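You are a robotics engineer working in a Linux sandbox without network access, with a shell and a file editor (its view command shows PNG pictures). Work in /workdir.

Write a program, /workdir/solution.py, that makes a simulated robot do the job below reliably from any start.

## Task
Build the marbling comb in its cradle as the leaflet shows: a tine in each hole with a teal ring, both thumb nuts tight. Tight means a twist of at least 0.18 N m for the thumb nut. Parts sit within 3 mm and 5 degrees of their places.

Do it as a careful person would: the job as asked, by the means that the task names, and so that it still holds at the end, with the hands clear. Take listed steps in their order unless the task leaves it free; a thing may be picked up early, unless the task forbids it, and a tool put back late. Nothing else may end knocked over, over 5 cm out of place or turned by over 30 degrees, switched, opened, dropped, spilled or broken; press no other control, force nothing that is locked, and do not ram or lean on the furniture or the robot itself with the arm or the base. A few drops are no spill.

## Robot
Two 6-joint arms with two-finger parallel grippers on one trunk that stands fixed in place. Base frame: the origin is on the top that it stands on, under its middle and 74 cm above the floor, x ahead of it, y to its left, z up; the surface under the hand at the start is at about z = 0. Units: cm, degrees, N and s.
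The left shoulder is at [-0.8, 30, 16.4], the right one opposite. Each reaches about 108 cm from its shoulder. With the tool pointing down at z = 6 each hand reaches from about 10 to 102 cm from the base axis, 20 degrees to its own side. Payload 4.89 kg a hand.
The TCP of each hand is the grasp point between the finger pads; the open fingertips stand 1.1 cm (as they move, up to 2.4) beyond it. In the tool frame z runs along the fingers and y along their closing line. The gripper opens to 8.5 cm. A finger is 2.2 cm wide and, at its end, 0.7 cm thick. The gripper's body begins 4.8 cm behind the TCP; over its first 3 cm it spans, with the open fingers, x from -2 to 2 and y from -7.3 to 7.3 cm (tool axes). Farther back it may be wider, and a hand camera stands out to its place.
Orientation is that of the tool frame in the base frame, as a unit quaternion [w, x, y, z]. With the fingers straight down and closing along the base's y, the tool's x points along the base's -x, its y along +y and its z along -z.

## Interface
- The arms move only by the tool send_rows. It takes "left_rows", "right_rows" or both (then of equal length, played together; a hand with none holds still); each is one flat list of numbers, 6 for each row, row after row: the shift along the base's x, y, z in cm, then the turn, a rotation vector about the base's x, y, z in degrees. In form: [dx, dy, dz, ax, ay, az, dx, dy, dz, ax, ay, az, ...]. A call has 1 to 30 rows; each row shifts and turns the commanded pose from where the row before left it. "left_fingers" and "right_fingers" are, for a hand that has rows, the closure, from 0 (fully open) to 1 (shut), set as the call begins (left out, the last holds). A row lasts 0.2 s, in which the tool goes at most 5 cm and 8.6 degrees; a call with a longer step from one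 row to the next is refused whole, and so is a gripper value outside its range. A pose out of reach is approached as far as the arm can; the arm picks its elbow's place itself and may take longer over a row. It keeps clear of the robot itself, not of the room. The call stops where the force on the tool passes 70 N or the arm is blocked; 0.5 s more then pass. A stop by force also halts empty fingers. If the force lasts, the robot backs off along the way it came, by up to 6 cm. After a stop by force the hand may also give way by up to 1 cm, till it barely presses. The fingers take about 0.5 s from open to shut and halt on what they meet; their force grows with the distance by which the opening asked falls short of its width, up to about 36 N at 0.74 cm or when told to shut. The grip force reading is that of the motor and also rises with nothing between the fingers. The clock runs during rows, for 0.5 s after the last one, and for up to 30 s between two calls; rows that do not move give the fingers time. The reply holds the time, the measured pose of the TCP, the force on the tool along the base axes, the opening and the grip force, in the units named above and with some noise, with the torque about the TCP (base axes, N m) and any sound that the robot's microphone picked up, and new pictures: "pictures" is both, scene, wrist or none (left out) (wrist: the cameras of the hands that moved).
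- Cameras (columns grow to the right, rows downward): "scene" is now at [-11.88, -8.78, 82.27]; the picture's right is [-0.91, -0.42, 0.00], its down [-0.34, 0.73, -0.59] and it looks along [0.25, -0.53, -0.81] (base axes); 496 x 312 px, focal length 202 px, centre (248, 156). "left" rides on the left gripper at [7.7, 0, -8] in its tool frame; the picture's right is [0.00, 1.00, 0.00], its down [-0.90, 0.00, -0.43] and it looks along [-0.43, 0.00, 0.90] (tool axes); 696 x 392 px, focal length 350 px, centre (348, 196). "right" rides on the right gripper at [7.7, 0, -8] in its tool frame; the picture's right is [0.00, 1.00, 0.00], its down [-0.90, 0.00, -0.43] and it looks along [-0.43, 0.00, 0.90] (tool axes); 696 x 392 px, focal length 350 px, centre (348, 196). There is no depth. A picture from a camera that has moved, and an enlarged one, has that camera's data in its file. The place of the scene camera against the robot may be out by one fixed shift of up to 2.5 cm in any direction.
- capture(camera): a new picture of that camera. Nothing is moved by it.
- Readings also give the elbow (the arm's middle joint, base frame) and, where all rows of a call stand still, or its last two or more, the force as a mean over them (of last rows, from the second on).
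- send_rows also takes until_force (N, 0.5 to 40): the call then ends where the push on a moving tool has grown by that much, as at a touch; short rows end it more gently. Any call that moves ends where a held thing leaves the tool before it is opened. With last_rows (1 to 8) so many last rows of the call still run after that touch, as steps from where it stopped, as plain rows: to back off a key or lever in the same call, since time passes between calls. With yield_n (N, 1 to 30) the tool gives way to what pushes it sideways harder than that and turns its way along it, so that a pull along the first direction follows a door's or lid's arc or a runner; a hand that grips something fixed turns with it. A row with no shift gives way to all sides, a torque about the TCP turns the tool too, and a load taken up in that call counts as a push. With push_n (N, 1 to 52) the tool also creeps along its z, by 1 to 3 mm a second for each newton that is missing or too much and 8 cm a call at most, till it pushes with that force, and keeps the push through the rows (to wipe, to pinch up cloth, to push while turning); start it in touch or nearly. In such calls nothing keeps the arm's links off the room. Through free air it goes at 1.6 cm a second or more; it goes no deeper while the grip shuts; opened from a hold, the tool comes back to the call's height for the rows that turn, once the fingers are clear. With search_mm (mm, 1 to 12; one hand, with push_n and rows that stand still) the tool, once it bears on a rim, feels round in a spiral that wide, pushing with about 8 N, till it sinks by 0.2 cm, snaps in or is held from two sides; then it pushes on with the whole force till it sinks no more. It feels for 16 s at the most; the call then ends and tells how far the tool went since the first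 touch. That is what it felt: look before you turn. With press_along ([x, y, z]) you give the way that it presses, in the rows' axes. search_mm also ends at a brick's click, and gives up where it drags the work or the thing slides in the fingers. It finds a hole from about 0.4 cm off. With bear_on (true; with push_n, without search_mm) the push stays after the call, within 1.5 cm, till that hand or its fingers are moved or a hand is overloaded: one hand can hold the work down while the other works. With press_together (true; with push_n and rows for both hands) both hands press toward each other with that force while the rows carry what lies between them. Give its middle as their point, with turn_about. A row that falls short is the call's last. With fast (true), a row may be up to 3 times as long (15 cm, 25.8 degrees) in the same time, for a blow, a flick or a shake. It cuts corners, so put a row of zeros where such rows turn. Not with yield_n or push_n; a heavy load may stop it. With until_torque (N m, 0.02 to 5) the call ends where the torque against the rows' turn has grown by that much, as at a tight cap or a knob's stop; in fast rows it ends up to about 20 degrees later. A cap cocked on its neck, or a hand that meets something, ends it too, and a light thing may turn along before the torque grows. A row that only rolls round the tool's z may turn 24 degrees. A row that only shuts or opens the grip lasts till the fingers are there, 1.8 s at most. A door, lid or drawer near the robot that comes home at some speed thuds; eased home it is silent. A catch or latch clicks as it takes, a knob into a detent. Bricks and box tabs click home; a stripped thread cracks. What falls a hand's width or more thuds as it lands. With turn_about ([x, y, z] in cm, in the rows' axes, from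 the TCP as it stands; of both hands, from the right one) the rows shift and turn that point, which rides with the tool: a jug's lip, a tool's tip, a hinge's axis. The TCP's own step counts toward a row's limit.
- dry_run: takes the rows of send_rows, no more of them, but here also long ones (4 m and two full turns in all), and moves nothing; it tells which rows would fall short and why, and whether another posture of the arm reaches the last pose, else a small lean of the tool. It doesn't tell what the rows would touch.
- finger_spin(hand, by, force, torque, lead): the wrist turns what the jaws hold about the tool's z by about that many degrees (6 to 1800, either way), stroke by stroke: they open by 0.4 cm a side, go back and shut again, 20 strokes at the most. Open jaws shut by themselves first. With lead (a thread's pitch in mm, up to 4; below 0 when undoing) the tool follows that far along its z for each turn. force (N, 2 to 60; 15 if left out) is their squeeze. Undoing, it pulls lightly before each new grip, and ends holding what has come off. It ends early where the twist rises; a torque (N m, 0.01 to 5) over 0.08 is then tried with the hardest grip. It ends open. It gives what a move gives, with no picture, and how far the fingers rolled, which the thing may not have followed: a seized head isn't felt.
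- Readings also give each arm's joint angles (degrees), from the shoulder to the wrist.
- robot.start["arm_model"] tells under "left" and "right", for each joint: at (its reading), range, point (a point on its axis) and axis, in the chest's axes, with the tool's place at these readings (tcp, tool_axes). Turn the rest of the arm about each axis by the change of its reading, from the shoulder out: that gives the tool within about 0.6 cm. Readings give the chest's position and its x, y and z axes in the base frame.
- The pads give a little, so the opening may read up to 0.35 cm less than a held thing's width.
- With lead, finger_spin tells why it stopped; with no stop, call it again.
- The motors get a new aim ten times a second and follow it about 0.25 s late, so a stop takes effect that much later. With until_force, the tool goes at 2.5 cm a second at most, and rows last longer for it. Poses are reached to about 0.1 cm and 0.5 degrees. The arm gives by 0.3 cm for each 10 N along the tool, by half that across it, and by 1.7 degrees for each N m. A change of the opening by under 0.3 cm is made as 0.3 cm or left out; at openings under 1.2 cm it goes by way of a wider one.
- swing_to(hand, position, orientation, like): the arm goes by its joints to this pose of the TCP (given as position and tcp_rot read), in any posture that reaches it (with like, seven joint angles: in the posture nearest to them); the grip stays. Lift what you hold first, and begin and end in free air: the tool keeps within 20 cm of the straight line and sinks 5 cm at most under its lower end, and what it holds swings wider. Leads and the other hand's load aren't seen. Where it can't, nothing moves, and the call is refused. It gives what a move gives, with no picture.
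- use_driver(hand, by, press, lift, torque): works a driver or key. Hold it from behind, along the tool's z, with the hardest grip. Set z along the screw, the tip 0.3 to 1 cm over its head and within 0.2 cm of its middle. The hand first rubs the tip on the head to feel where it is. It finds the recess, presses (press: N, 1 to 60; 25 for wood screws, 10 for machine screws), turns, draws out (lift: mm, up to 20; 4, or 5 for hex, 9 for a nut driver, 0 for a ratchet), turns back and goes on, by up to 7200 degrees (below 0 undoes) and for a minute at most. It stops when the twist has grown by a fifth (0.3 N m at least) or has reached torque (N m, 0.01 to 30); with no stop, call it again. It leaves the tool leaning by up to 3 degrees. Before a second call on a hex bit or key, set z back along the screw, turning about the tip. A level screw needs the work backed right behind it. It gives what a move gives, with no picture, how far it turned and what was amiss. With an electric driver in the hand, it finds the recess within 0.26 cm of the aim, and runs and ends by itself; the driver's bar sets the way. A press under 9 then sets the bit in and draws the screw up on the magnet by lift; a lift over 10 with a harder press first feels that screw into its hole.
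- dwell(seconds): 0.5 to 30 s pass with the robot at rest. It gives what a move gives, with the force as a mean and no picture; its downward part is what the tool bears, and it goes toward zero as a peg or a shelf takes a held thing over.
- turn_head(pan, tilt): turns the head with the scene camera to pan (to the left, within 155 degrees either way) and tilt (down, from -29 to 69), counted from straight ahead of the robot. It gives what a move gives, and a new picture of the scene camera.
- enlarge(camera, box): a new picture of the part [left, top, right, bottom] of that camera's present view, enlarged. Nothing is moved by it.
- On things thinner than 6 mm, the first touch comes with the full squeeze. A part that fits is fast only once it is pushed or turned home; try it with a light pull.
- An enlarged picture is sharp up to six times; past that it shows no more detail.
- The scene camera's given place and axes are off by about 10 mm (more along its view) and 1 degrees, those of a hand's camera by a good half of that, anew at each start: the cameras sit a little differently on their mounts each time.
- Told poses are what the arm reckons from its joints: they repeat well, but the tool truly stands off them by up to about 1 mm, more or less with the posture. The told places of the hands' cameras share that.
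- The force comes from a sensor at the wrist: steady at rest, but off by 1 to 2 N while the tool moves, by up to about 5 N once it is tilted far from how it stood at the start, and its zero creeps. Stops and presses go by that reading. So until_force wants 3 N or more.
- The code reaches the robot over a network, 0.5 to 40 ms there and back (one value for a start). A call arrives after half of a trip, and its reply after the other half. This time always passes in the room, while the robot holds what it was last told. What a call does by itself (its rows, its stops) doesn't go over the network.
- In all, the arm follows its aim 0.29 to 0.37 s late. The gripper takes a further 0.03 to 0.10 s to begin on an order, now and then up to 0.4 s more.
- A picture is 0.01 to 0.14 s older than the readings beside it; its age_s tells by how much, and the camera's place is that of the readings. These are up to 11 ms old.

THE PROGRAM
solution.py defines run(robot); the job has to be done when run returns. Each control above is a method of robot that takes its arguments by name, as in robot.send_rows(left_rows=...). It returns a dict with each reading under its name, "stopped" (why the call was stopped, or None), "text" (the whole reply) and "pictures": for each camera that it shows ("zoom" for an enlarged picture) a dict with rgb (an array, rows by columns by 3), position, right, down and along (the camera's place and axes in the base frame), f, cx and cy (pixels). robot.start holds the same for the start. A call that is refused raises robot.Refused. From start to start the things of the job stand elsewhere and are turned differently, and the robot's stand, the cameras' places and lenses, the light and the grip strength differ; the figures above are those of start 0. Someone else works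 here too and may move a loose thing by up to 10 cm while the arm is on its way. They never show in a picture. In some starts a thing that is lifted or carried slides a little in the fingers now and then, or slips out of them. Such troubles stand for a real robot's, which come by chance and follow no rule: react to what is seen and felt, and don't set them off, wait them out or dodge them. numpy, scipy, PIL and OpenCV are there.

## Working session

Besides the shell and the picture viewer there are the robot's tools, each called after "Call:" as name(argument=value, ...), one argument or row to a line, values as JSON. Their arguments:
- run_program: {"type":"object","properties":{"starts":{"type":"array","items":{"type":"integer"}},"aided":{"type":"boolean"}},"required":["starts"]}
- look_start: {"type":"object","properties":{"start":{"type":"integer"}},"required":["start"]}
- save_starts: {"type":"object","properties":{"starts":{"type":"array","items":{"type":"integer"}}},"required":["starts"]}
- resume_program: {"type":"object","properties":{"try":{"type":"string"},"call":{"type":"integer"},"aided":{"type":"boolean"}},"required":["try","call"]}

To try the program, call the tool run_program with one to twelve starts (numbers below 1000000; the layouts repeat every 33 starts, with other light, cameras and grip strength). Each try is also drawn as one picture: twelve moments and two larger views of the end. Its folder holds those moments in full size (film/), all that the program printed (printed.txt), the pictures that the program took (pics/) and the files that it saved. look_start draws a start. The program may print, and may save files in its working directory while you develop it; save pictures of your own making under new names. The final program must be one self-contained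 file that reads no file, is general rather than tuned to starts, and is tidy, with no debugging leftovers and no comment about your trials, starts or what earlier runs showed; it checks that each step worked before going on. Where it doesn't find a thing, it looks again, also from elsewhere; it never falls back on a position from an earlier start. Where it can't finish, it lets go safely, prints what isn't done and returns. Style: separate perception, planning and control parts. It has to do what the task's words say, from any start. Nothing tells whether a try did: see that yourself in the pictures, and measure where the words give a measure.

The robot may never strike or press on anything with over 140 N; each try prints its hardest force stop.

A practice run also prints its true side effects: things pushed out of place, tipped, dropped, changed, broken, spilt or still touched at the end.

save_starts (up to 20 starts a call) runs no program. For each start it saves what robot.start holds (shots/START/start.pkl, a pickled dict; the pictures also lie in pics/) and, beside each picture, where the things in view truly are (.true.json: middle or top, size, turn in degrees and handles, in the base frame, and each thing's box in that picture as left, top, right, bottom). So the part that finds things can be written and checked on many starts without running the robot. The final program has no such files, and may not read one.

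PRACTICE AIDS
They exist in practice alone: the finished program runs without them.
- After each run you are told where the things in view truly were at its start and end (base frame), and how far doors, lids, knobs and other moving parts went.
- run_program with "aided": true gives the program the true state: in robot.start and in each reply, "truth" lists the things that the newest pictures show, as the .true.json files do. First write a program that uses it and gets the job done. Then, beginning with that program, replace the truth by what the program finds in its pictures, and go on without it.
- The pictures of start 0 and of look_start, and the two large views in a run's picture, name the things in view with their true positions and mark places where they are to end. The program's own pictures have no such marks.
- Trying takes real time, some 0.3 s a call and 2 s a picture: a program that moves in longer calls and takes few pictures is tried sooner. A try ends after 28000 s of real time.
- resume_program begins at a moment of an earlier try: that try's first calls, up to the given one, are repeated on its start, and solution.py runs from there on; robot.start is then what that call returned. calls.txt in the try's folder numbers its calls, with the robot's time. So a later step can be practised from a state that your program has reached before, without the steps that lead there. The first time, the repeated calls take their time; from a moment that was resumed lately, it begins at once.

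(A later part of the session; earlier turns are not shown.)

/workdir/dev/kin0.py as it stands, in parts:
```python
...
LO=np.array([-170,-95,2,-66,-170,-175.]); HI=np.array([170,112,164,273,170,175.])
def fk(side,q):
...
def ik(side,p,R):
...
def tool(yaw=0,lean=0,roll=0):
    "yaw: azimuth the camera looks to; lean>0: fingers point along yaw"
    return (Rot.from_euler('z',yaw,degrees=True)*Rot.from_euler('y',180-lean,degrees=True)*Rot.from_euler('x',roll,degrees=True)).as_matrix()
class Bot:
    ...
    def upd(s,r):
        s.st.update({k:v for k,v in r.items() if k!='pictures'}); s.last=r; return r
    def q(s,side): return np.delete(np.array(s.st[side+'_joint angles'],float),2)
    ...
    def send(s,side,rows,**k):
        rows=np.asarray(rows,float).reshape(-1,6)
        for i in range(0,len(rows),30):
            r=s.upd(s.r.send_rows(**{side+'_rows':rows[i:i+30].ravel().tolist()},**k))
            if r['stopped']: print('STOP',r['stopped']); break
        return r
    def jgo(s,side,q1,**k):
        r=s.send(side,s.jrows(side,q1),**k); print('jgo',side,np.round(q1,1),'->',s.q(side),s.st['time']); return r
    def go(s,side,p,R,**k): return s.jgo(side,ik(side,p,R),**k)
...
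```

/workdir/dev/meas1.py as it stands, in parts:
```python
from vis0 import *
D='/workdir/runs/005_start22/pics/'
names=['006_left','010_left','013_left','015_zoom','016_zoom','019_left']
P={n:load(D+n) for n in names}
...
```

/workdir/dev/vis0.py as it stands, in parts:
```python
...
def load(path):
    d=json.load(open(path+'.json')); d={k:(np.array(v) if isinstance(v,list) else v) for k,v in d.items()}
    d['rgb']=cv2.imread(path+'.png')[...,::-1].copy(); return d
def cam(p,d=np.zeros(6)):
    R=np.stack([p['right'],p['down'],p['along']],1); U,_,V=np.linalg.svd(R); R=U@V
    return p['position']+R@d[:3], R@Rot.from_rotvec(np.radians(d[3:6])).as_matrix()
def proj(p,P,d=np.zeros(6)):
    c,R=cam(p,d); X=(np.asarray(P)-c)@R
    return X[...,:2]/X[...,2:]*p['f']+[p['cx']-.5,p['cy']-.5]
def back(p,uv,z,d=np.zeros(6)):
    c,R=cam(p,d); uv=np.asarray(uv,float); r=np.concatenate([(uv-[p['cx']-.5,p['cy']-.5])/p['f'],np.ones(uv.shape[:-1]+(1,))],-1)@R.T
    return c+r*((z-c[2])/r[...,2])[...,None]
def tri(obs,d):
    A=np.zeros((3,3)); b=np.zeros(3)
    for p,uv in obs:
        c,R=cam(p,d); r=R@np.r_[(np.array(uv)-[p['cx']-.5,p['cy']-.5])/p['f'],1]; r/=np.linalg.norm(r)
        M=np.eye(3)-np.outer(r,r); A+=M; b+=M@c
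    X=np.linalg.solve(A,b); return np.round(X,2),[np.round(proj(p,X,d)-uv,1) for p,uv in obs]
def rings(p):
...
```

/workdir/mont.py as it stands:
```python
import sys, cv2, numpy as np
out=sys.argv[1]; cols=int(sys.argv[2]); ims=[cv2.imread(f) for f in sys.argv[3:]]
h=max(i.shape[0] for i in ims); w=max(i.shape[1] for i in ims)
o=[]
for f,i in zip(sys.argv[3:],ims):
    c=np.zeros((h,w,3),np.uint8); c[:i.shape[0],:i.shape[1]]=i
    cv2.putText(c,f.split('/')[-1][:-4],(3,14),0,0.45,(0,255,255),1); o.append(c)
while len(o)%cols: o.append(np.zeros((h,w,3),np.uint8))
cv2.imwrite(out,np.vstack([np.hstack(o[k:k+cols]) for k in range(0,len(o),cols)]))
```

```bash
cd /workdir; grep -v "^STOP\|^jgo" runs/006_start22/printed.txt | cut -c1-50,180-260 | head -50; cd runs/006_start22/pics; ls *.png | tr '\n' ' '
```

```text
pose [22.0, -17.94, 6.0] [0.001, 0.707, 0.708, 0.0
[22.0, -17.94, 6.0] 105.7
[22.0, -17.94, 6.0] 106.5
[22.09, -17.88, 5.99] 107.4
[22.16, -17.98, 6.01] 108.3
[22.15, -17.98, 6.0] 109.1
[22.21, -17.91, 6.0] 110.0
closure 0 8.51 0.1 110.8
stopped in row 26 (left hand): the force on the to.12] [0.5, 0.1, 1.1]
[21.96, -18.05, 1.12] [0.4, 0.2, 0.8]
[21.96, -18.05, 1.12] [0.2, 0.8, 3.4]
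[21.96, -18.05, 1.12] [0.0, 1.5, 5.8]
[21.97, -18.06, 3.88] [0.3, 0.3, 0.2]
closure 0.2 6.85 0.1 123.5
closure 0.4 5.11 0.1 124.6
closure 0.5 4.25 0.0 125.7
stopped in row 13 (left hand): the force on the to.24] [-0.3, 0.2, 1.2]
[22.02, -17.93, 2.24] [-0.1, 0.3, 1.0]
[22.02, -17.93, 2.23] [-0.2, 0.6, 3.3]
[22.02, -17.93, 2.23] [-0.7, 1.4, 5.7]
[22.0, -17.92, 5.03] [0.2, -0.1, 0.2]
closure 0.6 3.44 0.1 135.7
closure 0.7 2.52 0.1 136.8
stopped in row 11 (left hand): the force on the to.39] [0.3, 0.2, 1.1]
[22.03, -18.09, 2.39] [0.1, 0.2, 0.7]
[22.04, -18.09, 2.38] [0.1, 1.0, 3.2]
[22.04, -18.09, 2.38] [-0.4, 1.8, 5.8]
[22.02, -18.04, 5.19] [0.4, 0.2, -0.3]
closure 0.8 1.7 0.1 146.6
closure 0.85 1.26 0.0 147.6
stopped in row 10 (left hand): the force on the to45] [0.1, 0.0, 1.2]
[22.0, -18.01, 2.45] [0.0, 0.2, 1.0]
[22.01, -18.01, 2.45] [-0.1, 0.8, 3.4]
[22.01, -18.01, 2.45] [-0.4, 1.5, 5.7]
[22.0, -17.98, 5.24] [0.4, 0.3, 0.5]
closure 0.9 0.89 0.1 156.9
closure 1 0.0 17.5 158.0
stopped in row 10 (left hand): the force on the to2] [-0.2, 0.3, 1.5]
[22.0, -18.0, 2.42] [-0.1, 0.5, 1.1]
[22.0, -18.0, 2.42] [-0.6, 1.2, 3.5]
[22.0, -18.0, 2.42] [-0.8, 1.8, 6.0]
[22.05, -18.04, 5.21] [-0.2, 0.3, 0.2]
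time: 166.4
left_position: [22.05, -18.04, 5.21]
left_tcp_rot: [0.001, 0.707, 0.708, 0.001]
left_ft_force: [-0.2, 0.3, 0.2]
left_mean force: [-0.17, 0.58, 0.29]
left_ft_torque: [-0.05, -0.05, 0.0]
left_opening: 0.0
left_grip_force: 17.6
000_left.png 000_right.png 000_scene.png 003_right.png 004_zoom.png 005_zoom.png 009_right.png 010_zoom.png 011_zoom.png 014_right.png 015_zoom.png 016_zoom.png 020_right.png 021_zoom.png 022_zoom.png 027_right.png 028_zoom.png 033_scene.png 034_right.png 034_scene.png 039_left.png 043_left.png 046_left.png 050_left.png 054_left.png 057_left.png 058_zoom.png 059_zoom.png 063_left.png 064_zoom.png 065_zoom.png 068_left.png 069_zoom.png 070_zoom.png 074_left.png 075_zoom.png 076_zoom.png 081_left.png 084_left.png 089_left.png 094_left.png 097_left.png 110_left.png 111_zoom.png 123_left.png 124_zoom.png 134_left.png 135_zoom.png 145_left.png 146_zoom.png 157_left.png 158_zoom.png 
```

```bash
cd /workdir/runs/006_start22/pics; python3 /workdir/mont.py /workdir/pics/m.png 2 004_zoom.png 005_zoom.png 010_zoom.png 028_zoom.png 058_zoom.png 064_zoom.png 069_zoom.png 076_zoom.png;  python3 /workdir/mont.py /workdir/pics/m2.png 2 081_left.png 084_left.png 089_left.png 094_left.png 097_left.png 034_right.png 145_left.png 157_left.png
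```

```text
(no output)
```

View /workdir/pics/m.png

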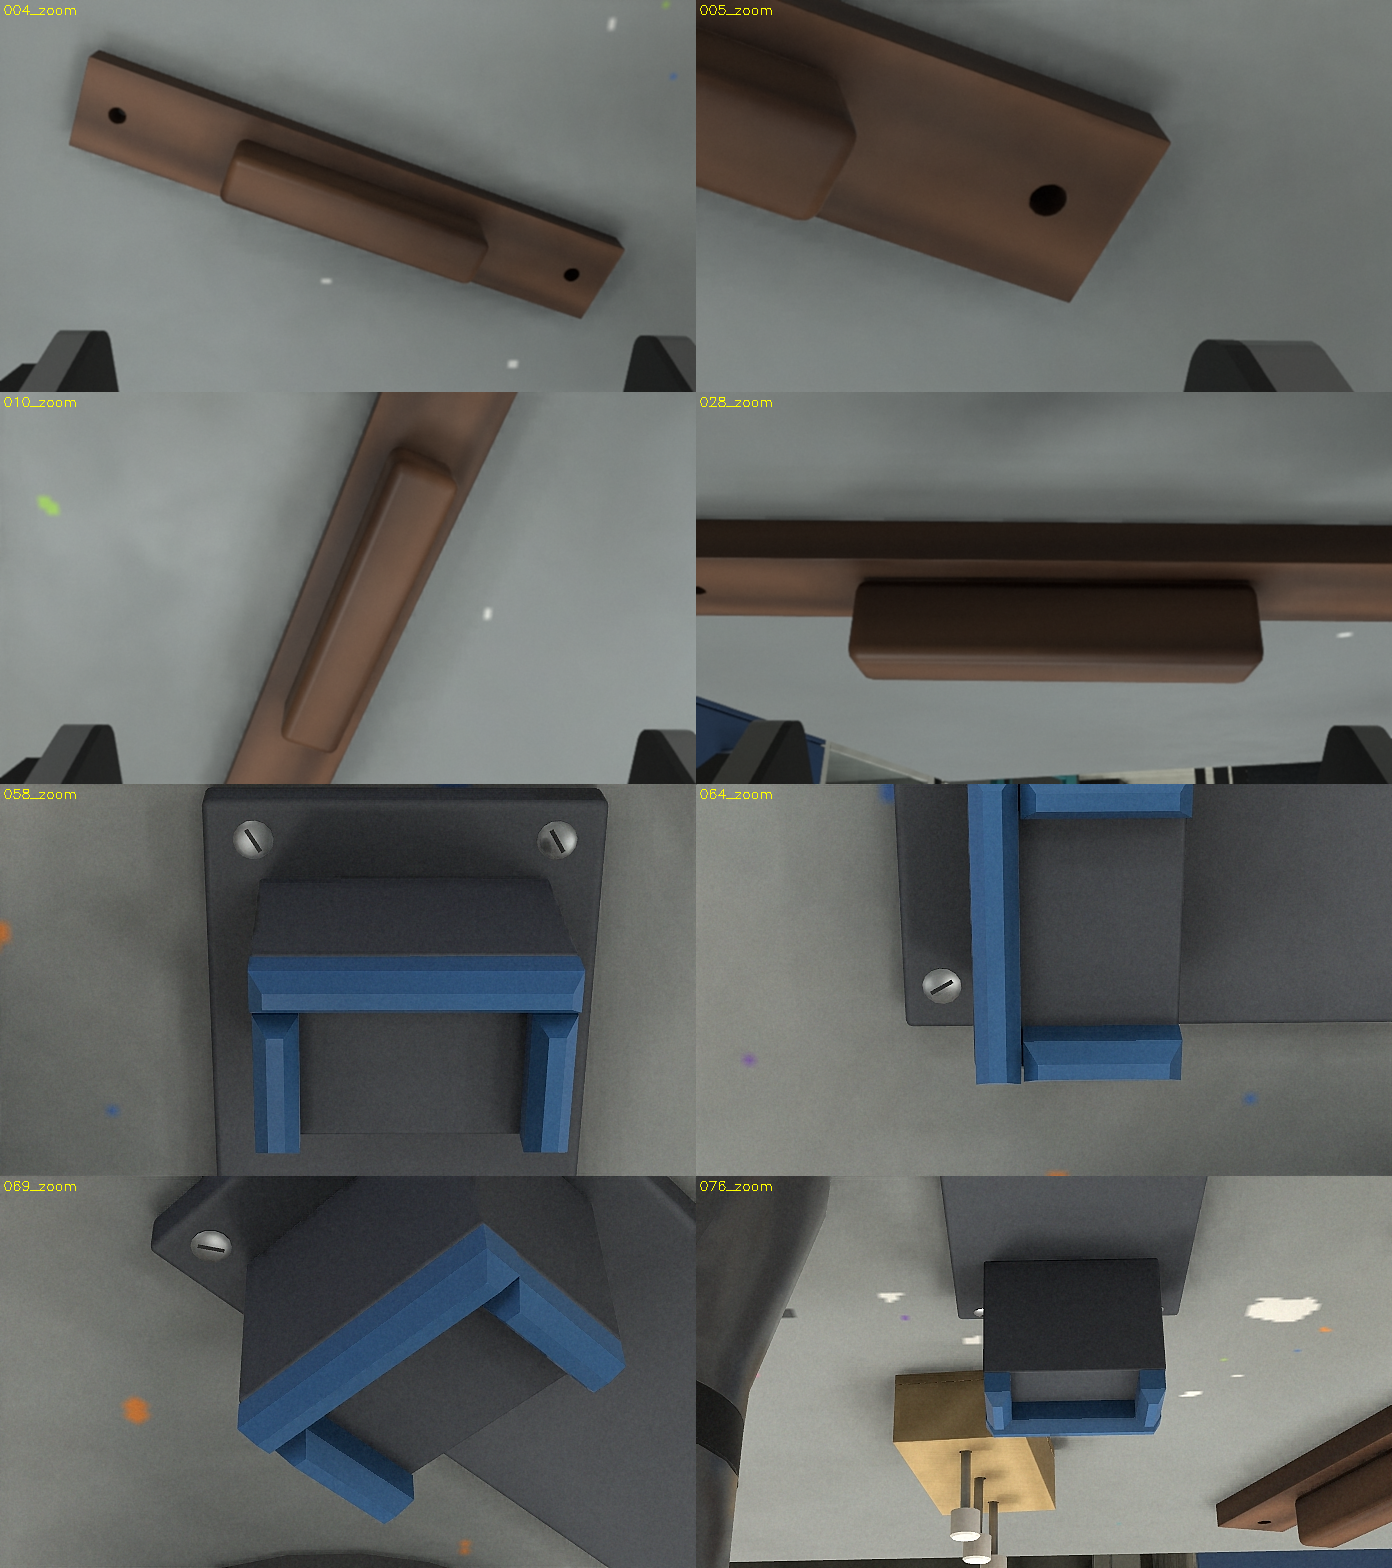

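View /workdir/pics/m2.png

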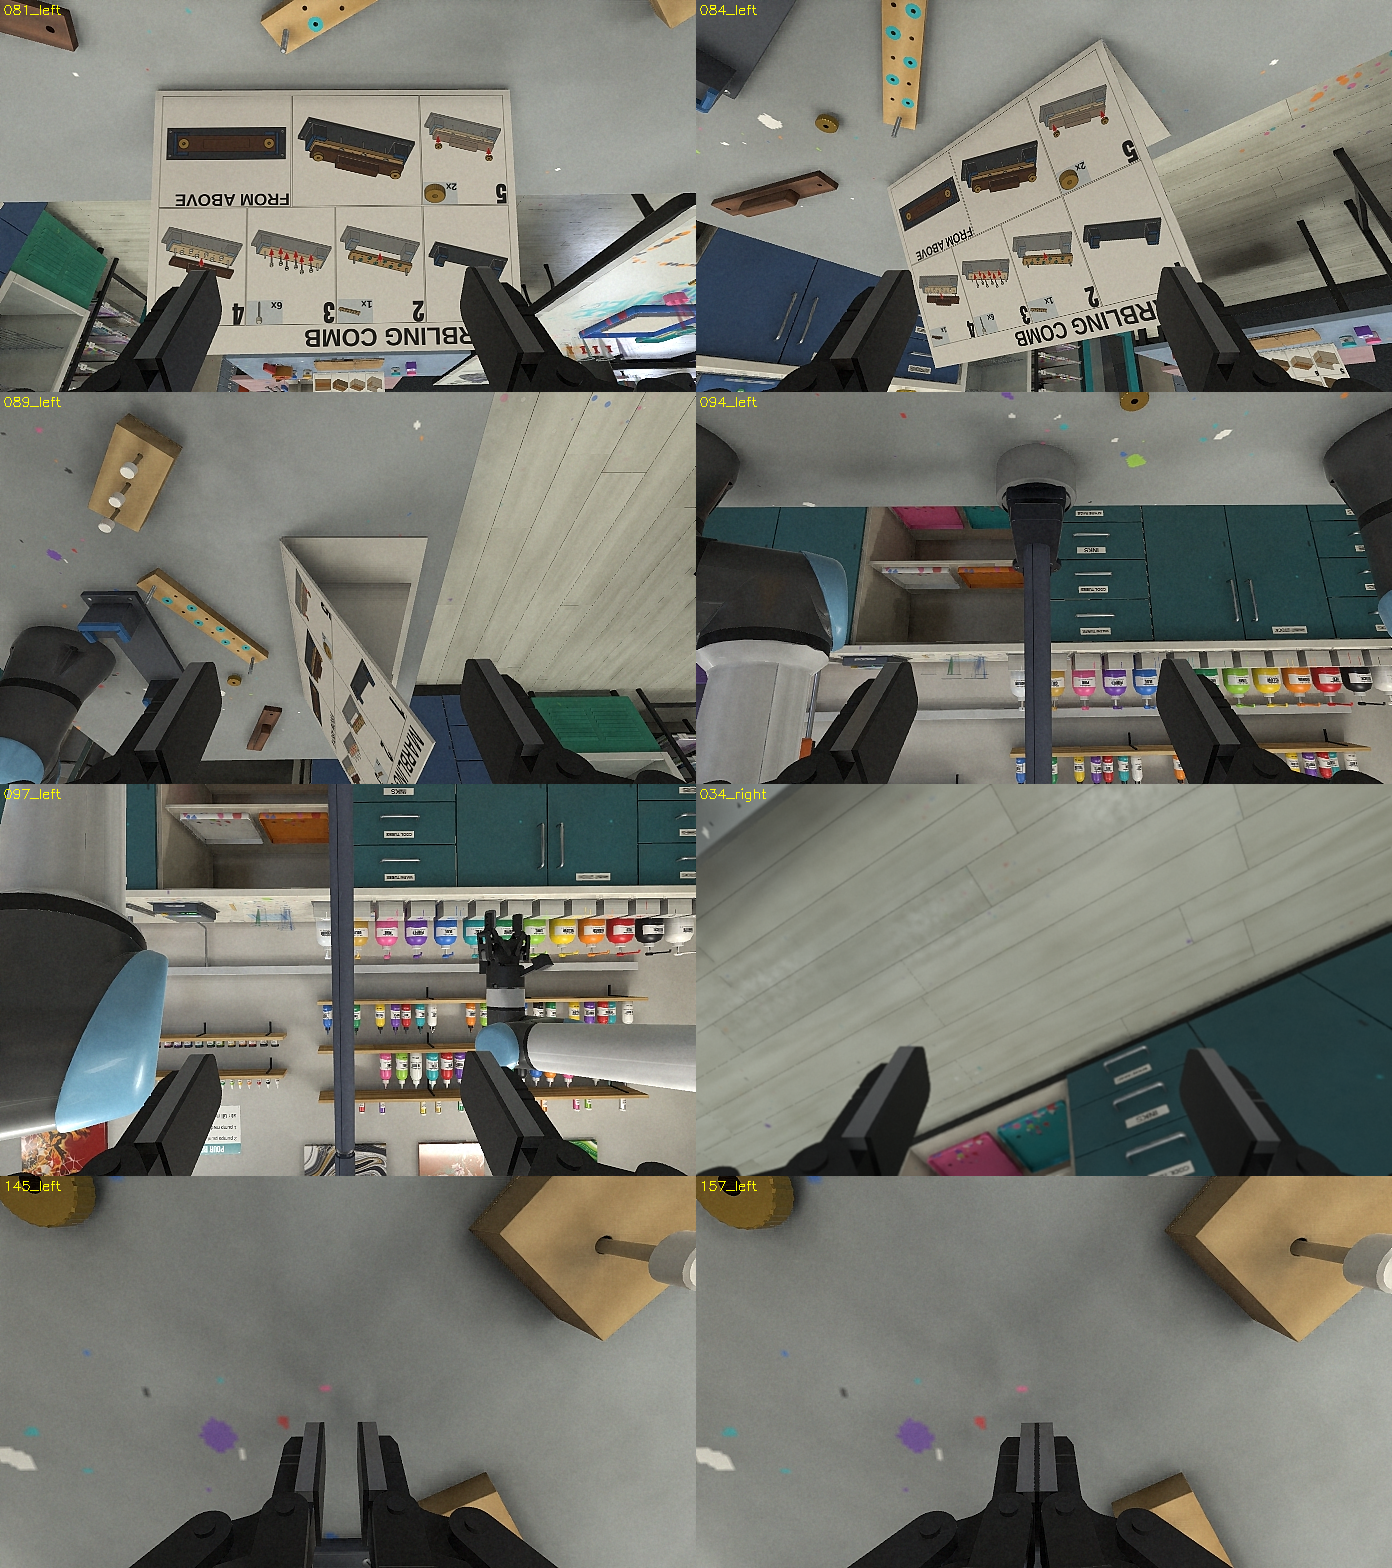

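```bash
cd /workdir/dev && cat > meas2.py <<'E'
from vis0 import *
np.set_printoptions(suppress=True,linewidth=160)
D='/workdir/runs/006_start22/pics/'
names=['039_left','043_left','046_left','050_left','054_left','081_left','084_left']
P={n:load(D+n) for n in names}
def model(x):
    cx,cy,yaw,h,pitch,row=x; a=np.radians(yaw); u=np.array([np.cos(a),np.sin(a)]); v=np.array([-u[1],u[0]])
    return np.array([np.r_[[cx,cy]+u*(i-2.5)*pitch+v*row*(-1)**i,h] for i in range(6)])
obs=[]
for n in names:
    for c in rings(P[n]):
        B=back(P[n],c,1.2); e=cv2.fitEllipse((B[:,:2]*100).astype('f4')); C=np.r_[np.array(e[0])/100,1.2]
        obs.append((n,proj(P[n],C),C))
x0=np.array([33.7,-33.3,-59,1.2,3,-.9]); M=model(x0)
ob=[(n,uv,np.linalg.norm(M-C,axis=1).argmin()) for n,uv,C in obs if np.linalg.norm(M-C,axis=1).min()<1.5]
def res(x): M=model(x[:6]); return np.r_[np.concatenate([(proj(P[n],M[i],x[6:])-uv)*350/P[n]['f'] for n,uv,i in ob]),x[6:]*.05]
r=least_squares(res,np.r_[x0,np.zeros(6)],loss='soft_l1',f_scale=.3); print(len(ob),np.round(r.x,3),np.round(r.fun,2))
d=r.x[6:]
L=lambda n:load(D+n)
a,b,c,e=L('058_zoom'),L('064_zoom'),L('069_zoom'),L('076_zoom')
print('screw +x near',tri([(a,(557,56))],d) if 0 else '')
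print('screw -x near',tri([(a,(253,56)),(b,(245,202)),(c,(211,70))],d))
print('plate corner',tri([(a,(204,18)),(b,(211,240)),(c,(153,72))],d))
print('blue outer low corner -x',tri([(a,(249,171)),(c,(239,232))],d))
print('blue outer low corner +x',tri([(a,(581,171)),(c,(483,48))],d))
print('seat inner corner -x',tri([(a,(300,349)),(b,(483,240)),(c,(412,299))],d))
print('block foot',back(a,[(262,97),(549,94)],.5,d))
print('block foot far',back(e,[(289,86),(461,83)],.5,d))
for z in (5,5.2,5.5,6): print('seat edge far',z,back(e,[(289,195),(469,193)],z,d).round(2).tolist())
print('top corner side wall -x',tri([(a,(268,368)),(c,(386,347))],d))
f,g,h=L('081_left'),L('084_left'),L('089_left')
print('leaflet bl',tri([(f,(510,90)),(g,(405,40)),(h,(282,146))],d))
print('leaflet br',tri([(f,(156,91)),(g,(192,186))],d))
print('leaflet tr',back(g,(242,366),26.5,d),'tl',back(h,(436,349),26.5,d))
print('leaflet back',tri([(g,(474,136)),(h,(428,146))],d))
print('stud top',tri([(f,(284,50)),(g,(198,135))],d))
k,m=L('015_zoom'.replace('015','145').replace('zoom','left')),None
D='/workdir/runs/005_start22/pics/'
a,b=L('015_zoom'),L('013_left')
print('stud base',back(a,(139,178),1.2,d),'top',back(a,(116,307),4.8,d), 'corner',back(a,[(175,77),(6,167)],1.2,d),back(a,[(180,37)],0,d))
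a=L('021_zoom')
print('tine top',back(a,[(323,335),(283,335),(363,335)],6.2,d),back(a,[(276,325),(369,325)],6.05,d),'hole',back(a,[(306,135),(343,135),(324,135),(310,135),(338,135)],2.8,d))
for z in (4.8,5,5.2): print('head bottom',z,back(a,[(277,268),(368,268),(323,245)],z,d).round(2).tolist())
a=L('028_zoom'); print('nut',back(a,[(320,144),(297,144),(343,144),(232,140),(408,140),(320,195),(320,85)],1.4,d).round(2),back(a,(320,37),0,d))
E
python3 meas2.py
cd ../runs/006_start22/pics; python3 - <<'E'
import cv2,numpy as np
a=cv2.imread('097_left.png')[110:310,440:600]; a=cv2.resize(a,None,fx=3,fy=3,interpolation=cv2.INTER_CUBIC)[::-1,::-1]
b=cv2.resize(cv2.imread('135_zoom.png'),None,fx=600/312,fy=600/312)
cv2.imwrite('/workdir/pics/m.png',np.hstack([a,b]))
E
```

```text
33 [ 33.738 -33.352 -59.513   1.494   3.006  -0.903   0.072  -0.179  -0.766   0.308   0.896   0.483] [-0.27 -0.03 -0.25  0.01 -0.26  0.02 -0.21 -0.12 -0.2  -0.06 -0.25 -0.12  0.26 -0.07  0.21 -0.09  0.25 -0.09  0.26  0.02  0.33 -0.01  0.13  0.12 -0.25  0.14
 -0.23  0.03 -0.28  0.02 -0.07  0.03 -0.22  0.19 -0.08  0.05  0.06  0.1   0.08  0.23 -0.01  0.27  0.02  0.18  0.14  0.18  0.18  0.18  0.03 -0.08  0.1  -0.11
  0.01 -0.27 -0.01 -0.2   0.03 -0.34  0.11 -0.26  0.08 -0.25  0.1   0.1   0.02  0.06  0.   -0.01 -0.04  0.02  0.04  0.02]
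screw +x near 
screw -x near (array([ 17.53, -27.32,   1.09]), [array([-0.2, -0.1]), array([ 0. , -0.8]), array([-0.3,  0.5])])
plate corner (array([ 16.6 , -26.58,   0.98]), [array([0.6, 0.1]), array([ 0.8, -0.8]), array([-1.6,  0.5])])
blue outer low corner -x (array([ 17.64, -28.13,   4.94]), [array([0.6, 2.2]), array([-1.8, -1.3])])
blue outer low corner +x (array([ 23.45, -28.12,   4.92]), [array([0.1, 0.5]), array([-0.4, -0.3])])
seat inner corner -x (array([ 18.46, -31.83,   4.81]), [array([-0.7,  1.9]), array([-1.2, -0.5]), array([-0.1, -0.9])])
block foot [[ 17.66017906 -28.4055855    0.5       ]
 [ 23.53753739 -28.34080967   0.5       ]]
block foot far [[ 17.61433713 -51.76077135   0.5       ]
 [ 23.51994482 -51.77255654   0.5       ]]
seat edge far 5 [[17.7, -49.79, 5.0], [23.35, -49.92, 5.0]]
seat edge far 5.2 [[17.72, -49.21, 5.2], [23.29, -49.35, 5.2]]
seat edge far 5.5 [[17.74, -48.35, 5.5], [23.21, -48.48, 5.5]]
seat edge far 6 [[17.79, -46.92, 6.0], [23.07, -47.05, 6.0]]
top corner side wall -x (array([ 17.93, -31.61,   5.79]), [array([0.3, 1. ]), array([-0.8, -0.6])])
leaflet bl (array([ 47.25, -16.71,   0.59]), [array([-1.3,  0.5]), array([ 0.9, -0.1]), array([-1. , -0.2])])
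leaflet br (array([ 46.98, -58.99,   0.2 ]), [array([ 0.1, -1. ]), array([0.3, 0.6])])
leaflet tr [ 61.67110146 -58.33910864  26.5       ] tl [ 62.24294404 -16.76683731  26.5       ]
leaflet back (array([ 66.34, -17.06,   0.45]), [array([ 0.1, -0.2]), array([0.1, 0.2])])
stud top (array([ 39.04, -42.25,   4.7 ]), [array([ 0. , -0.3]), array([0.1, 0.2])])
stud base [ 28.37551518 -24.53898649   1.2       ] top [ 28.41214353 -24.47428871   4.8       ] corner [[ 29.33971761 -22.20614558   1.2       ]
 [ 25.83857799 -24.23333093   1.2       ]] [[ 29.33208956 -22.11281437   0.        ]]
tine top [[32.68474781 -8.01052169  6.2       ]
 [32.36632055 -8.41658178  6.2       ]
 [33.00386388 -7.60358323  6.2       ]] [[32.30365229 -8.48633509  6.05      ]
 [33.04872912 -7.53524402  6.05      ]] hole [[32.43294447 -8.12247581  2.8       ]
 [32.76469974 -7.69258429  2.8       ]
 [32.5942746  -7.91342275  2.8       ]
 [32.46878509 -8.07603321  2.8       ]
 [32.71983784 -7.75071675  2.8       ]]
head bottom 4.8 [[32.64, -8.79, 4.8], [33.43, -7.78, 4.8], [32.62, -7.96, 4.8]]
head bottom 5 [[32.43, -8.61, 5.0], [33.2, -7.63, 5.0], [32.41, -7.8, 5.0]]
head bottom 5.2 [[32.23, -8.43, 5.2], [32.98, -7.47, 5.2], [32.21, -7.64, 5.2]]
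nut [[ 12.57  -9.21   1.4 ]
 [ 12.57  -8.86   1.4 ]
 [ 12.56  -9.55   1.4 ]
 [ 12.68  -7.91   1.4 ]
 [ 12.64 -10.51   1.4 ]
 [ 11.31  -9.19   1.4 ]
 [ 13.87  -9.23   1.4 ]] [13.42089021 -9.2169982   0.        ]
```

View /workdir/pics/m.png

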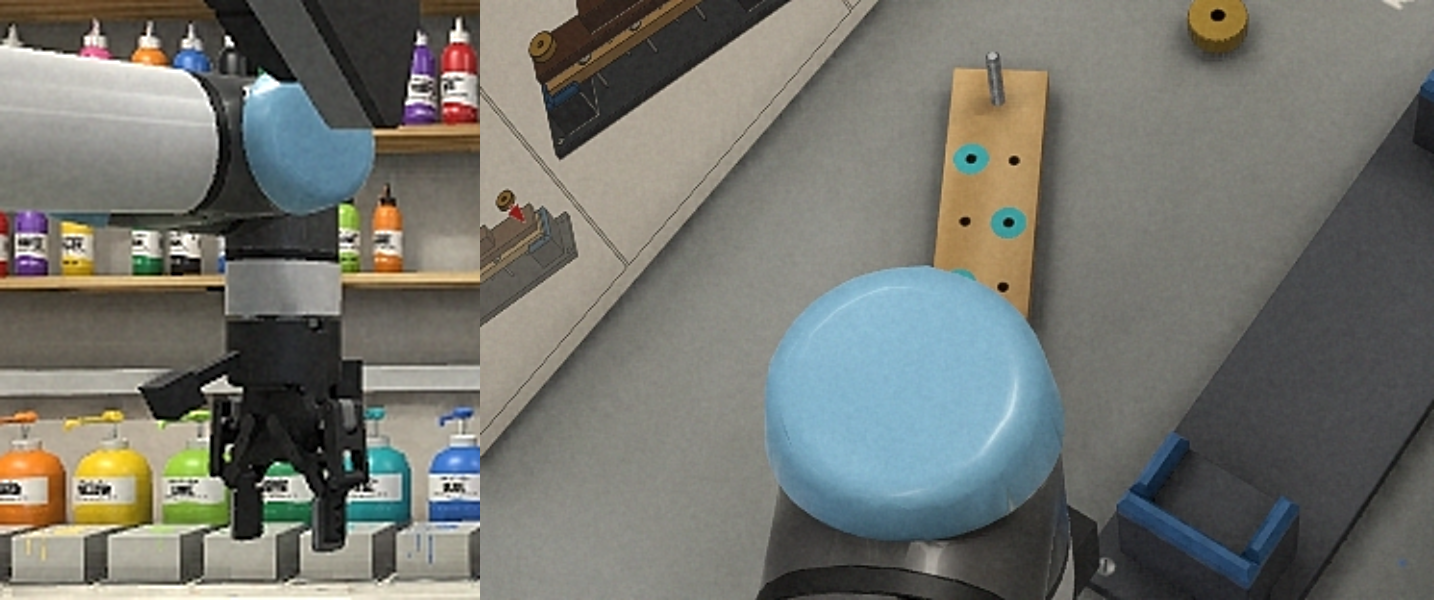

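```bash
cd /workdir/dev && sed -i 's/def res(x): M=model(x\[:6\]); return np.r_\[/def res(x): M=model(x[:6]); return np.r_[100*(x[3]-1.2),/' meas2.py && cat >> meas2.py <<'E'
D='/workdir/runs/006_start22/pics/'
a,b,c,e=L('004_zoom'),L('005_zoom'),L('010_zoom'),L('028_zoom'); z=np.zeros(6)
for h in (1,1.2): print('bar',h,back(a,[(117,116),(571,274),(90,56),(70,145),(624,249),(581,319)],h,z).round(2).tolist(), back(a,[(99,50),(618,238)],0,z).round(2).tolist())
print('handle',back(a,[(238,146),(219,200),(489,243),(470,284)],3.3,z).round(2).tolist())
print('side',back(e,[(348,127)],0,z),[back(e,[(348,166)],h,z) for h in (1,1.2,1.4)],back(e,[(160,190),(560,190)],1.2,z), back(e,[(153,260),(567,260)],3.2,z))
print('hole',back(b,[(333,200),(371,200),(352,184),(352,216)],1.2,z))
g,h=L('094_left'),L('097_left')
for nm,p,uv in (('foot',g,(341,54)),('foot',g,(300,75)),('foot',g,(382,75))): print(nm,back(p,uv,0,d))
E
python3 meas2.py; python3 - <<'E'
import sys; sys.path.insert(0,'/workdir/dev')
from vis0 import *
import pickle
# head column from side views of the scene camera: intersect with the plane y=0
for n,pts in ((9,[(88,150),(72,135),(5,60),(100,124),(55,143)]),(13,[(130,100),(115,75),(65,0),(140,72),(90,85)]),(17,[(135,100),(120,90),(70,0)]),(24,[(160,125),(150,110),(112,0)]),(27,[(108,185),(100,160),(30,0),(120,165),(78,172)]),(5,[(232,265),(226,240),(267,30)]),(1,[(222,265),(215,245),(255,100),(250,40)])):
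    p=pickle.load(open(f'/workdir/shots/{n}/start.pkl','rb'))['pictures']['scene']; c,R=cam(p)
    out=[]
    for uv in pts:
        r=R@[(uv[0]-p['cx'])/p['f'],(uv[1]-p['cy'])/p['f'],1]; out.append((c-r*c[1]/r[1]).round(1).tolist())
    print(n,out)
E
```

```text
33 [ 33.737 -33.352 -59.652   1.2     3.027  -0.91    0.084  -0.284  -0.709   0.358   0.873   0.631] [ 0.02 -0.24  0.03 -0.22  0.03 -0.24  0.04 -0.21 -0.13 -0.19 -0.07 -0.29 -0.15  0.13 -0.28  0.13 -0.25  0.18 -0.2   0.27 -0.01  0.37  0.06  0.29  0.29 -0.17
  0.15 -0.2   0.02 -0.22  0.01 -0.15  0.02 -0.24  0.18 -0.23  0.06  0.01  0.24  0.11  0.34  0.08  0.35  0.    0.26  0.19  0.23  0.29  0.21  0.06  0.12  0.1
  0.04  0.07 -0.16  0.01 -0.13  0.1  -0.32  0.15 -0.29 -0.79 -0.44  0.18 -0.08  0.23 -0.22  0.   -0.01 -0.04  0.02  0.04  0.03]
screw +x near 
screw -x near (array([ 17.54, -27.3 ,   0.85]), [array([0.2, 1.6]), array([-0.3,  0.6]), array([-0.6, -1.3])])
plate corner (array([ 16.6 , -26.55,   0.74]), [array([1.1, 1.8]), array([0.4, 0.5]), array([-2. , -1.3])])
blue outer low corner -x (array([ 17.64, -28.1 ,   4.77]), [array([1. , 3.6]), array([-3., -2.])])
blue outer low corner +x (array([ 23.48, -28.09,   4.77]), [array([0.5, 1.7]), array([-1.7, -1.2])])
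seat inner corner -x (array([ 18.46, -31.83,   4.6 ]), [array([-0.3,  3.4]), array([-1.7,  0.9]), array([-0.1, -2.6])])
block foot [[ 17.67092008 -28.26721175   0.5       ]
 [ 23.52590712 -28.21902343   0.5       ]]
block foot far [[ 17.59618684 -51.35668726   0.5       ]
 [ 23.45543735 -51.40460611   0.5       ]]
seat edge far 5 [[17.68, -49.3, 5.0], [23.27, -49.48, 5.0]]
seat edge far 5.2 [[17.7, -48.73, 5.2], [23.21, -48.9, 5.2]]
seat edge far 5.5 [[17.73, -47.87, 5.5], [23.13, -48.04, 5.5]]
seat edge far 6 [[17.78, -46.44, 6.0], [23.0, -46.61, 6.0]]
top corner side wall -x (array([ 17.92, -31.58,   5.62]), [array([0.7, 2.3]), array([-1.8, -1.4])])
leaflet bl (array([ 47.27, -16.65,   0.44]), [array([-1.2,  0.4]), array([ 1. , -0.2]), array([-1. , -0.1])])
leaflet br (array([ 46.93, -58.99,  -0.05]), [array([ 0.1, -1. ]), array([0.3, 0.7])])
leaflet tr [ 60.83569068 -57.30593148  26.5       ] tl [ 62.12812773 -16.40817624  26.5       ]
leaflet back (array([ 66.36, -17.04,   0.31]), [array([ 0.1, -0.3]), array([0.1, 0.3])])
stud top (array([ 39.02, -42.22,   4.5 ]), [array([ 0.1, -0.5]), array([0.2, 0.3])])
stud base [ 28.41514108 -24.3776757    1.2       ] top [ 28.45437065 -24.28717656   4.8       ] corner [[ 29.37583453 -22.06805797   1.2       ]
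 [ 25.90069419 -24.06634939   1.2       ]] [[ 29.36883646 -21.98013716   0.        ]]
tine top [[32.51381509 -7.8722442   6.2       ]
 [32.19910174 -8.26968168  6.2       ]
 [32.82929224 -7.47384215  6.2       ]] [[32.14033124 -8.34026182  6.05      ]
 [32.87702323 -7.40886989  6.05      ]] hole [[32.31594649 -8.01404688  2.8       ]
 [32.64535433 -7.59052852  2.8       ]
 [32.47612726 -7.80810309  2.8       ]
 [32.35153049 -7.96829667  2.8       ]
 [32.60080621 -7.64780387  2.8       ]]
head bottom 4.8 [[32.49, -8.65, 4.8], [33.27, -7.67, 4.8], [32.48, -7.84, 4.8]]
head bottom 5 [[32.29, -8.48, 5.0], [33.05, -7.51, 5.0], [32.27, -7.68, 5.0]]
head bottom 5.2 [[32.08, -8.3, 5.2], [32.82, -7.36, 5.2], [32.06, -7.52, 5.2]]
nut [[ 12.76  -9.21   1.4 ]
 [ 12.77  -8.87   1.4 ]
 [ 12.75  -9.55   1.4 ]
 [ 12.88  -7.93   1.4 ]
 [ 12.83 -10.5    1.4 ]
 [ 11.52  -9.19   1.4 ]
 [ 14.04  -9.24   1.4 ]] [13.58722621 -9.22530908  0.        ]
bar 1 [[31.46, -84.44, 1.0], [38.96, -65.06, 1.0], [29.01, -85.14, 1.0], [32.71, -86.55, 1.0], [37.67, -62.89, 1.0], [41.41, -64.26, 1.0]] [[29.02, -85.11, 0.0], [37.67, -62.81, 0.0]]
bar 1.2 [[31.39, -84.37, 1.2], [38.84, -65.14, 1.2], [28.96, -85.06, 1.2], [32.63, -86.47, 1.2], [37.55, -62.99, 1.2], [41.27, -64.34, 1.2]] [[29.02, -85.11, 0.0], [37.67, -62.81, 0.0]]
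handle [[31.87, -79.25, 3.3], [34.13, -80.15, 3.3], [36.07, -69.43, 3.3], [38.01, -70.05, 3.3]]
side [[ 33.03857265 -74.27666974   0.        ]] [array([[ 33.29294338, -74.37356097,   1.        ]]), array([[ 32.92343376, -74.23337611,   1.2       ]]), array([[ 32.55392414, -74.09319124,   1.4       ]])] [[ 32.4568996  -79.49978529   1.2       ]
 [ 36.30383003 -69.38766963   1.2       ]] [[ 32.46580115 -79.45868815   3.2       ]
 [ 36.26327522 -69.45153856   3.2       ]]
hole [[ 38.85913133 -65.48291836   1.2       ]
 [ 38.86031299 -64.74567254   1.2       ]
 [ 38.49843822 -65.16374408   1.2       ]
 [ 39.22463494 -65.0643604    1.2       ]]
foot [ 4.53529041 -0.22556074  0.        ]
foot [0.47778084 4.96422591 0.        ]
foot [ 0.39955461 -5.4139482   0.        ]
9 [[-0.9, 0.0, -1.9], [-3.4, 0.0, 6.5], [-10.2, 0.0, 35.5], [5.9, 0.0, 5.0], [-8.8, 0.0, 6.9]]
13 [[2.4, 0.0, 0.9], [-0.0, 0.0, 11.3], [-7.1, 0.0, 36.1], [7.6, 0.0, 10.0], [-7.9, -0.0, 10.2]]
17 [[0.9, 0.0, 6.6], [-3.1, 0.0, 11.8], [-9.3, 0.0, 42.7]]
24 [[-0.9, 0.0, 10.7], [-4.6, 0.0, 19.4], [-13.0, 0.0, 68.5]]
27 [[1.4, -0.0, 0.3], [-0.1, 0.0, 10.3], [-12.9, 0.0, 61.1], [7.1, 0.0, 5.9], [-8.3, 0.0, 8.9]]
5 [[-6.3, 0.0, 10.1], [-4.3, 0.0, 18.3], [-17.0, 0.0, 78.4]]
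1 [[-1.2, 0.0, 3.7], [1.5, 0.0, 11.8], [-14.9, 0.0, 74.7], [-13.5, 0.0, 86.8]]
```

```bash
cd /workdir; cat > solution.py <<'E'
import sys,time,re,pickle; sys.path.insert(0,'/workdir/dev')
from kin0 import *
def run(robot):
    b=Bot(robot); t=time.time(); rng=np.random.default_rng(0); data=[]
    def probe(side,tag,P,R):
        P=np.array(P); R=np.array(R); q=ik(side,P,R)
        if np.isnan(q[0]).any() or (q[0]<LO).any() or (q[0]>HI).any(): return
        q0=b.q(side); tt=np.linspace(0,1,7)[1:-1,None]; P0,R0=fk(side,q0+(q[0]-q0)*tt)
        rows=b.rows(side,np.r_[P0,P],np.r_[R0,R])
        try: txt=robot.dry_run(**{side+'_rows':rows.ravel().tolist()})['text']
        except robot.Refused as e: txt='REF '+str(e)
        data.append(dict(side=side,tag=tag,P=P,R=R,txt=txt,other=b.q('left' if side=='right' else 'right')))
        if len(data)%25==1: print(tag,txt,time.time()-t)
    b.go('right',[30,-72,30],tool(-50)); b.upd(robot.dwell(seconds=.5))
    for fing in (0,.7):
        b.send('right',[[0]*6],right_fingers=fing)
        for i in range(130):
            z=rng.uniform(3,22); lean=rng.choice([0,0,10,20,30,40]); az=np.radians(-50); u=np.array([np.cos(az),np.sin(az),0])
            roll=rng.uniform(-180,180); ld=-50+(rng.uniform(-50,50) if i%2 else 0)
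            if i%3==0: roll=rng.choice([0,180])
            R=tool(ld,-lean)@Rot.from_euler('z',roll,degrees=True).as_matrix()
            ds=np.linspace(27,9,25)
            probe('right',f'own{fing}',[np.array([6,-42,z])+u*d for d in ds],[R]*25)
    b.go('right',[30,-72,35],tool(-50))
    b.jgo('right',[-60,-30,105,75,90,0]); b.jgo('right',[40,-40,110,70,90,0]); b.jgo('right',[150,-40,110,70,90,0]); b.jgo('right',[150,-15,100,85,90,0])
    b.go('left',[35,-15,25],tool(-90)); b.upd(robot.dwell(seconds=.5))
    for fing in (0,.7):
        b.send('left',[[0]*6],left_fingers=fing)
        for i in range(50):
            z=rng.uniform(3,20); az=np.radians(rng.uniform(0,90)); u=np.array([np.cos(az),np.sin(az),0])
            R=tool(-80,rng.choice([0,10,20]))@Rot.from_euler('z',rng.uniform(-170,170),degrees=True).as_matrix()
            probe('left',f'other{fing}',[np.array([6,-42,z])+u*d for d in np.linspace(22,7,25)],[R]*25)
    for i in range(70):
        z=rng.uniform(3,45); az=np.radians(rng.uniform(-70,30)); u=np.array([np.cos(az),np.sin(az),0])
        R=tool(rng.uniform(-180,180))
        probe('left','head',[np.array([-.2*z,0,z])+u*d for d in np.linspace(28,4,25)],[R]*25)
    for i in range(30):
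        z=rng.uniform(3,45); y=rng.uniform(-30,-12)
        probe('left','head2',[[x,y,z] for x in np.linspace(24,-6,25)],[tool(rng.uniform(-120,-30))]*25)
    for i in range(10):
        z=rng.uniform(5,25)
        probe('left','reach',[[22,y,z] for y in np.linspace(-42,-60,25)],[tool(-80,rng.uniform(0,20))]*25)
    pickle.dump(data,open('probe.pkl','wb')); print(time.time()-t)
E
```

```text
(no output)
```

Call:
run_program(
  starts=[22],
)

```text
start 22: the program ran to its end; ended at 40 s after 470 calls; force stops 0; side effects: none; picture: runs/007_start22/film.png
truly, at the start (base frame, cm): comb spine middle [33.7, -33.3, 2.4], turned -59.0 degrees; comb tine middle [35.1, -4.8, 3.3], turned -127.0 degrees; comb tine middle [32.6, -7.9, 3.3], turned -127.0 degrees; comb tine middle [30.0, -11.0, 3.3], turned -127.0 degrees; comb handle bar middle [35.1, -75.0, 1.8], turned 69.0 degrees; thumb nut middle [12.6, -9.2, 0.7], turned 84.0 degrees; tine holder middle [32.5, -7.8, 1.4], turned -129.0 degrees; walnut bow tie middle [34.0, 9.5, 0.7], turned 8.0 degrees; comb leaflet middle [56.4, -37.8, 13.3], turned -90.0 degrees; tine holder middle [16.8, -69.5, 1.4], turned -83.0 degrees
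truly, at the end (base frame, cm): comb spine middle [33.7, -33.3, 2.4], turned -59.0 degrees; comb tine middle [35.1, -4.8, 3.3], turned -127.0 degrees; comb tine middle [32.6, -7.9, 3.3], turned -127.0 degrees; comb tine middle [30.0, -11.0, 3.3], turned -127.0 degrees; comb handle bar middle [35.1, -75.0, 1.8], turned 69.0 degrees; thumb nut middle [12.6, -9.2, 0.7], turned 84.0 degrees; thumb nut middle [33.6, -51.0, 0.7], turned 31.0 degrees; tine holder middle [32.5, -7.8, 1.4], turned -129.0 degrees; walnut bow tie middle [34.0, 9.5, 0.7], turned 8.0 degrees; comb leaflet middle [56.4, -37.8, 13.3], turned -90.0 degrees
90.1  -0.3] 17.5
jgo right [ 40 -40 110  70  90   0] -> [ 40.2 -40.  110.   70.1  90.2   0.3] 20.8
jgo right [150 -40 110  70  90   0] -> [149.5 -40.3 110.2  69.9  89.7  -0.5] 24.3
jgo right [150 -15 100  85  90   0] -> [ 1.50e+02 -1.47e+01  9.96e+01  8.45e+01  9.00e+01  1.00e-01] 26.1
jgo left [ 50.9  19.3  81.5 100.8  90.  -39.1] -> [ 51.   19.4  81.3 100.6  90.2 -38.9] 28.9
other0 left hand would fall short: row 21, 22, 23, 24, 25, 26, 27, 28, 29, 30 (row 21: the arm would meet the other arm; short by 0.6 cm and 0.0 degrees; no clear posture reaches the last pose from here) 59.812183141708374
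other0 left hand would fall short: row 22, 23, 24, 25, 26, 27, 28, 29, 30 (row 22: the arm would meet the other arm; short by 0.5 cm and 0.0 degrees; no clear posture reaches the last pose from here) 63.92631268501282
other0.7 left hand would fall short: row 19, 20, 21, 22, 23, 24, 25, 26, 27, 28, 29, 30 (row 19: the arm would meet the other arm; short by 0.5 cm and 0.0 degrees; no clear posture reaches the last pose from here) 68.98558974266052
other0.7 left hand would fall short: row 25, 26, 27, 28, 29, 30 (row 25: the arm would meet the other arm; short by 0.5 cm and 0.0 degrees; no clear posture reaches the last pose from here) 73.01775574684143
head left hand would fall short: row 28, 29, 30 (row 28: the arm would meet the robot's body; short by 0.4 cm and 0.0 degrees; no clear posture reaches the last pose from here) 76.90838575363159
head left hand would fall short: row 24, 25, 26, 27, 28, 29, 30 (row 24: the arm would meet the robot's body; short by 0.9 cm and 0.0 degrees; no clear posture reaches the last pose from here; it does with the tool turned by [-8.0, 13.0, 0.0] degrees about the base axes) 80.37455439567566
head left hand would fall short: row 27, 28, 29, 30 (row 27: the arm would meet the robot's body; short by 0.5 cm and 0.0 degrees; no clear posture reaches the last pose from here) 83.94423985481262
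head2 left hand would fall short: row 24, 25, 26, 27, 28, 29, 30 (row 24: the arm would meet the robot's body; short by 0.9 cm and 0.0 degrees; no clear posture reaches the last pose from here; it does with the tool turned by [7.0, 13.0, 0.0] degrees about the base axes) 87.0731053352356
reach left hand would fall short: row 15, 16, 17, 18, 19, 20, 21, 22, 23, 24, 25, 26, 27, 28, 29, 30 (row 15: the arm would meet the robot's body; short by 0.7 cm and 0.0 degrees; no clear posture reaches the last pose from here) 90.56706476211548
91.75655221939087
```

```bash
cd /workdir/dev; cat > probe_an.py <<'E'
from kin0 import *
import pickle,re,collections
np.set_printoptions(suppress=True,linewidth=200)
D=pickle.load(open('/workdir/runs/007_start22/probe.pkl','rb'))
out=[]
for d in D:
    m=re.search(r'\(row (\d+): ([^;]*); short by ([\d.]+) cm and ([\d.]+)',d['txt'])
    if not m: out.append((d,None,d['txt'],None)); continue
    k=int(m[1])-6
    if k<1: out.append((d,None,'early '+m[2],None)); continue
    P=d['P']; u=P[k]-P[k-1]; u/=np.linalg.norm(u)
    out.append((d,P[k]-u*float(m[3]),m[2],float(m[4])))
if __name__=='__main__':
    print(collections.Counter((d['tag'],w[:60]) for d,p,w,a in out))
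    rows=[]
    for d,p,w,a in out:
        if p is None or d['tag'] not in('own0.7','reach'): continue
        R=d['R'][0]; q=ik(d['side'],p,R); lean=np.degrees(np.arccos(-R[2,2]))
        base=[6,-42] if d['side']=='right' else [6,42]
        rows.append((d['tag'],round(lean),round(p[2],1),round(np.hypot(*(p[:2]-base)),1),q.round(0),w[-14:],a))
    for r in sorted(rows,key=lambda r:r[:3]): print(*r)
E
python3 probe_an.py
```

```text
Counter({('own0.7', "the arm would meet the robot's body"): 123, ('own0', "the arm would meet the robot's body"): 120, ('head', "the arm would meet the robot's body"): 63, ('other0', 'the arm would meet the other arm'): 42, ('other0.7', 'the arm would meet the other arm'): 40, ('head2', 'every row is in reach'): 14, ('other0.7', "the arm would meet the robot's body"): 10, ('head2', 'the arm would meet the other arm'): 10, ('reach', "the arm would meet the robot's body"): 10, ('other0', "the arm would meet the robot's body"): 8, ('head2', "the arm would meet the robot's body"): 6, ('own0', 'joint 6 at its end (1 is at the shoulder)'): 5, ('head', 'joint 6 at its end (1 is at the shoulder)'): 4, ('own0.7', 'joint 6 at its end (1 is at the shoulder)'): 2})/workdir/dev/probe_an.py:18: RuntimeWarning: invalid value encountered in arccos
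  R=d['R'][0]; q=ik(d['side'],p,R); lean=np.degrees(np.arccos(-R[2,2]))
Traceback (most recent call last):
  File "/workdir/dev/probe_an.py", line 20, in <module>
    rows.append((d['tag'],round(lean),round(p[2],1),round(np.hypot(*(p[:2]-base)),1),q.round(0),w[-14:],a))
                          ~~~~~^^^^^^
ValueError: cannot convert float NaN to integer
```

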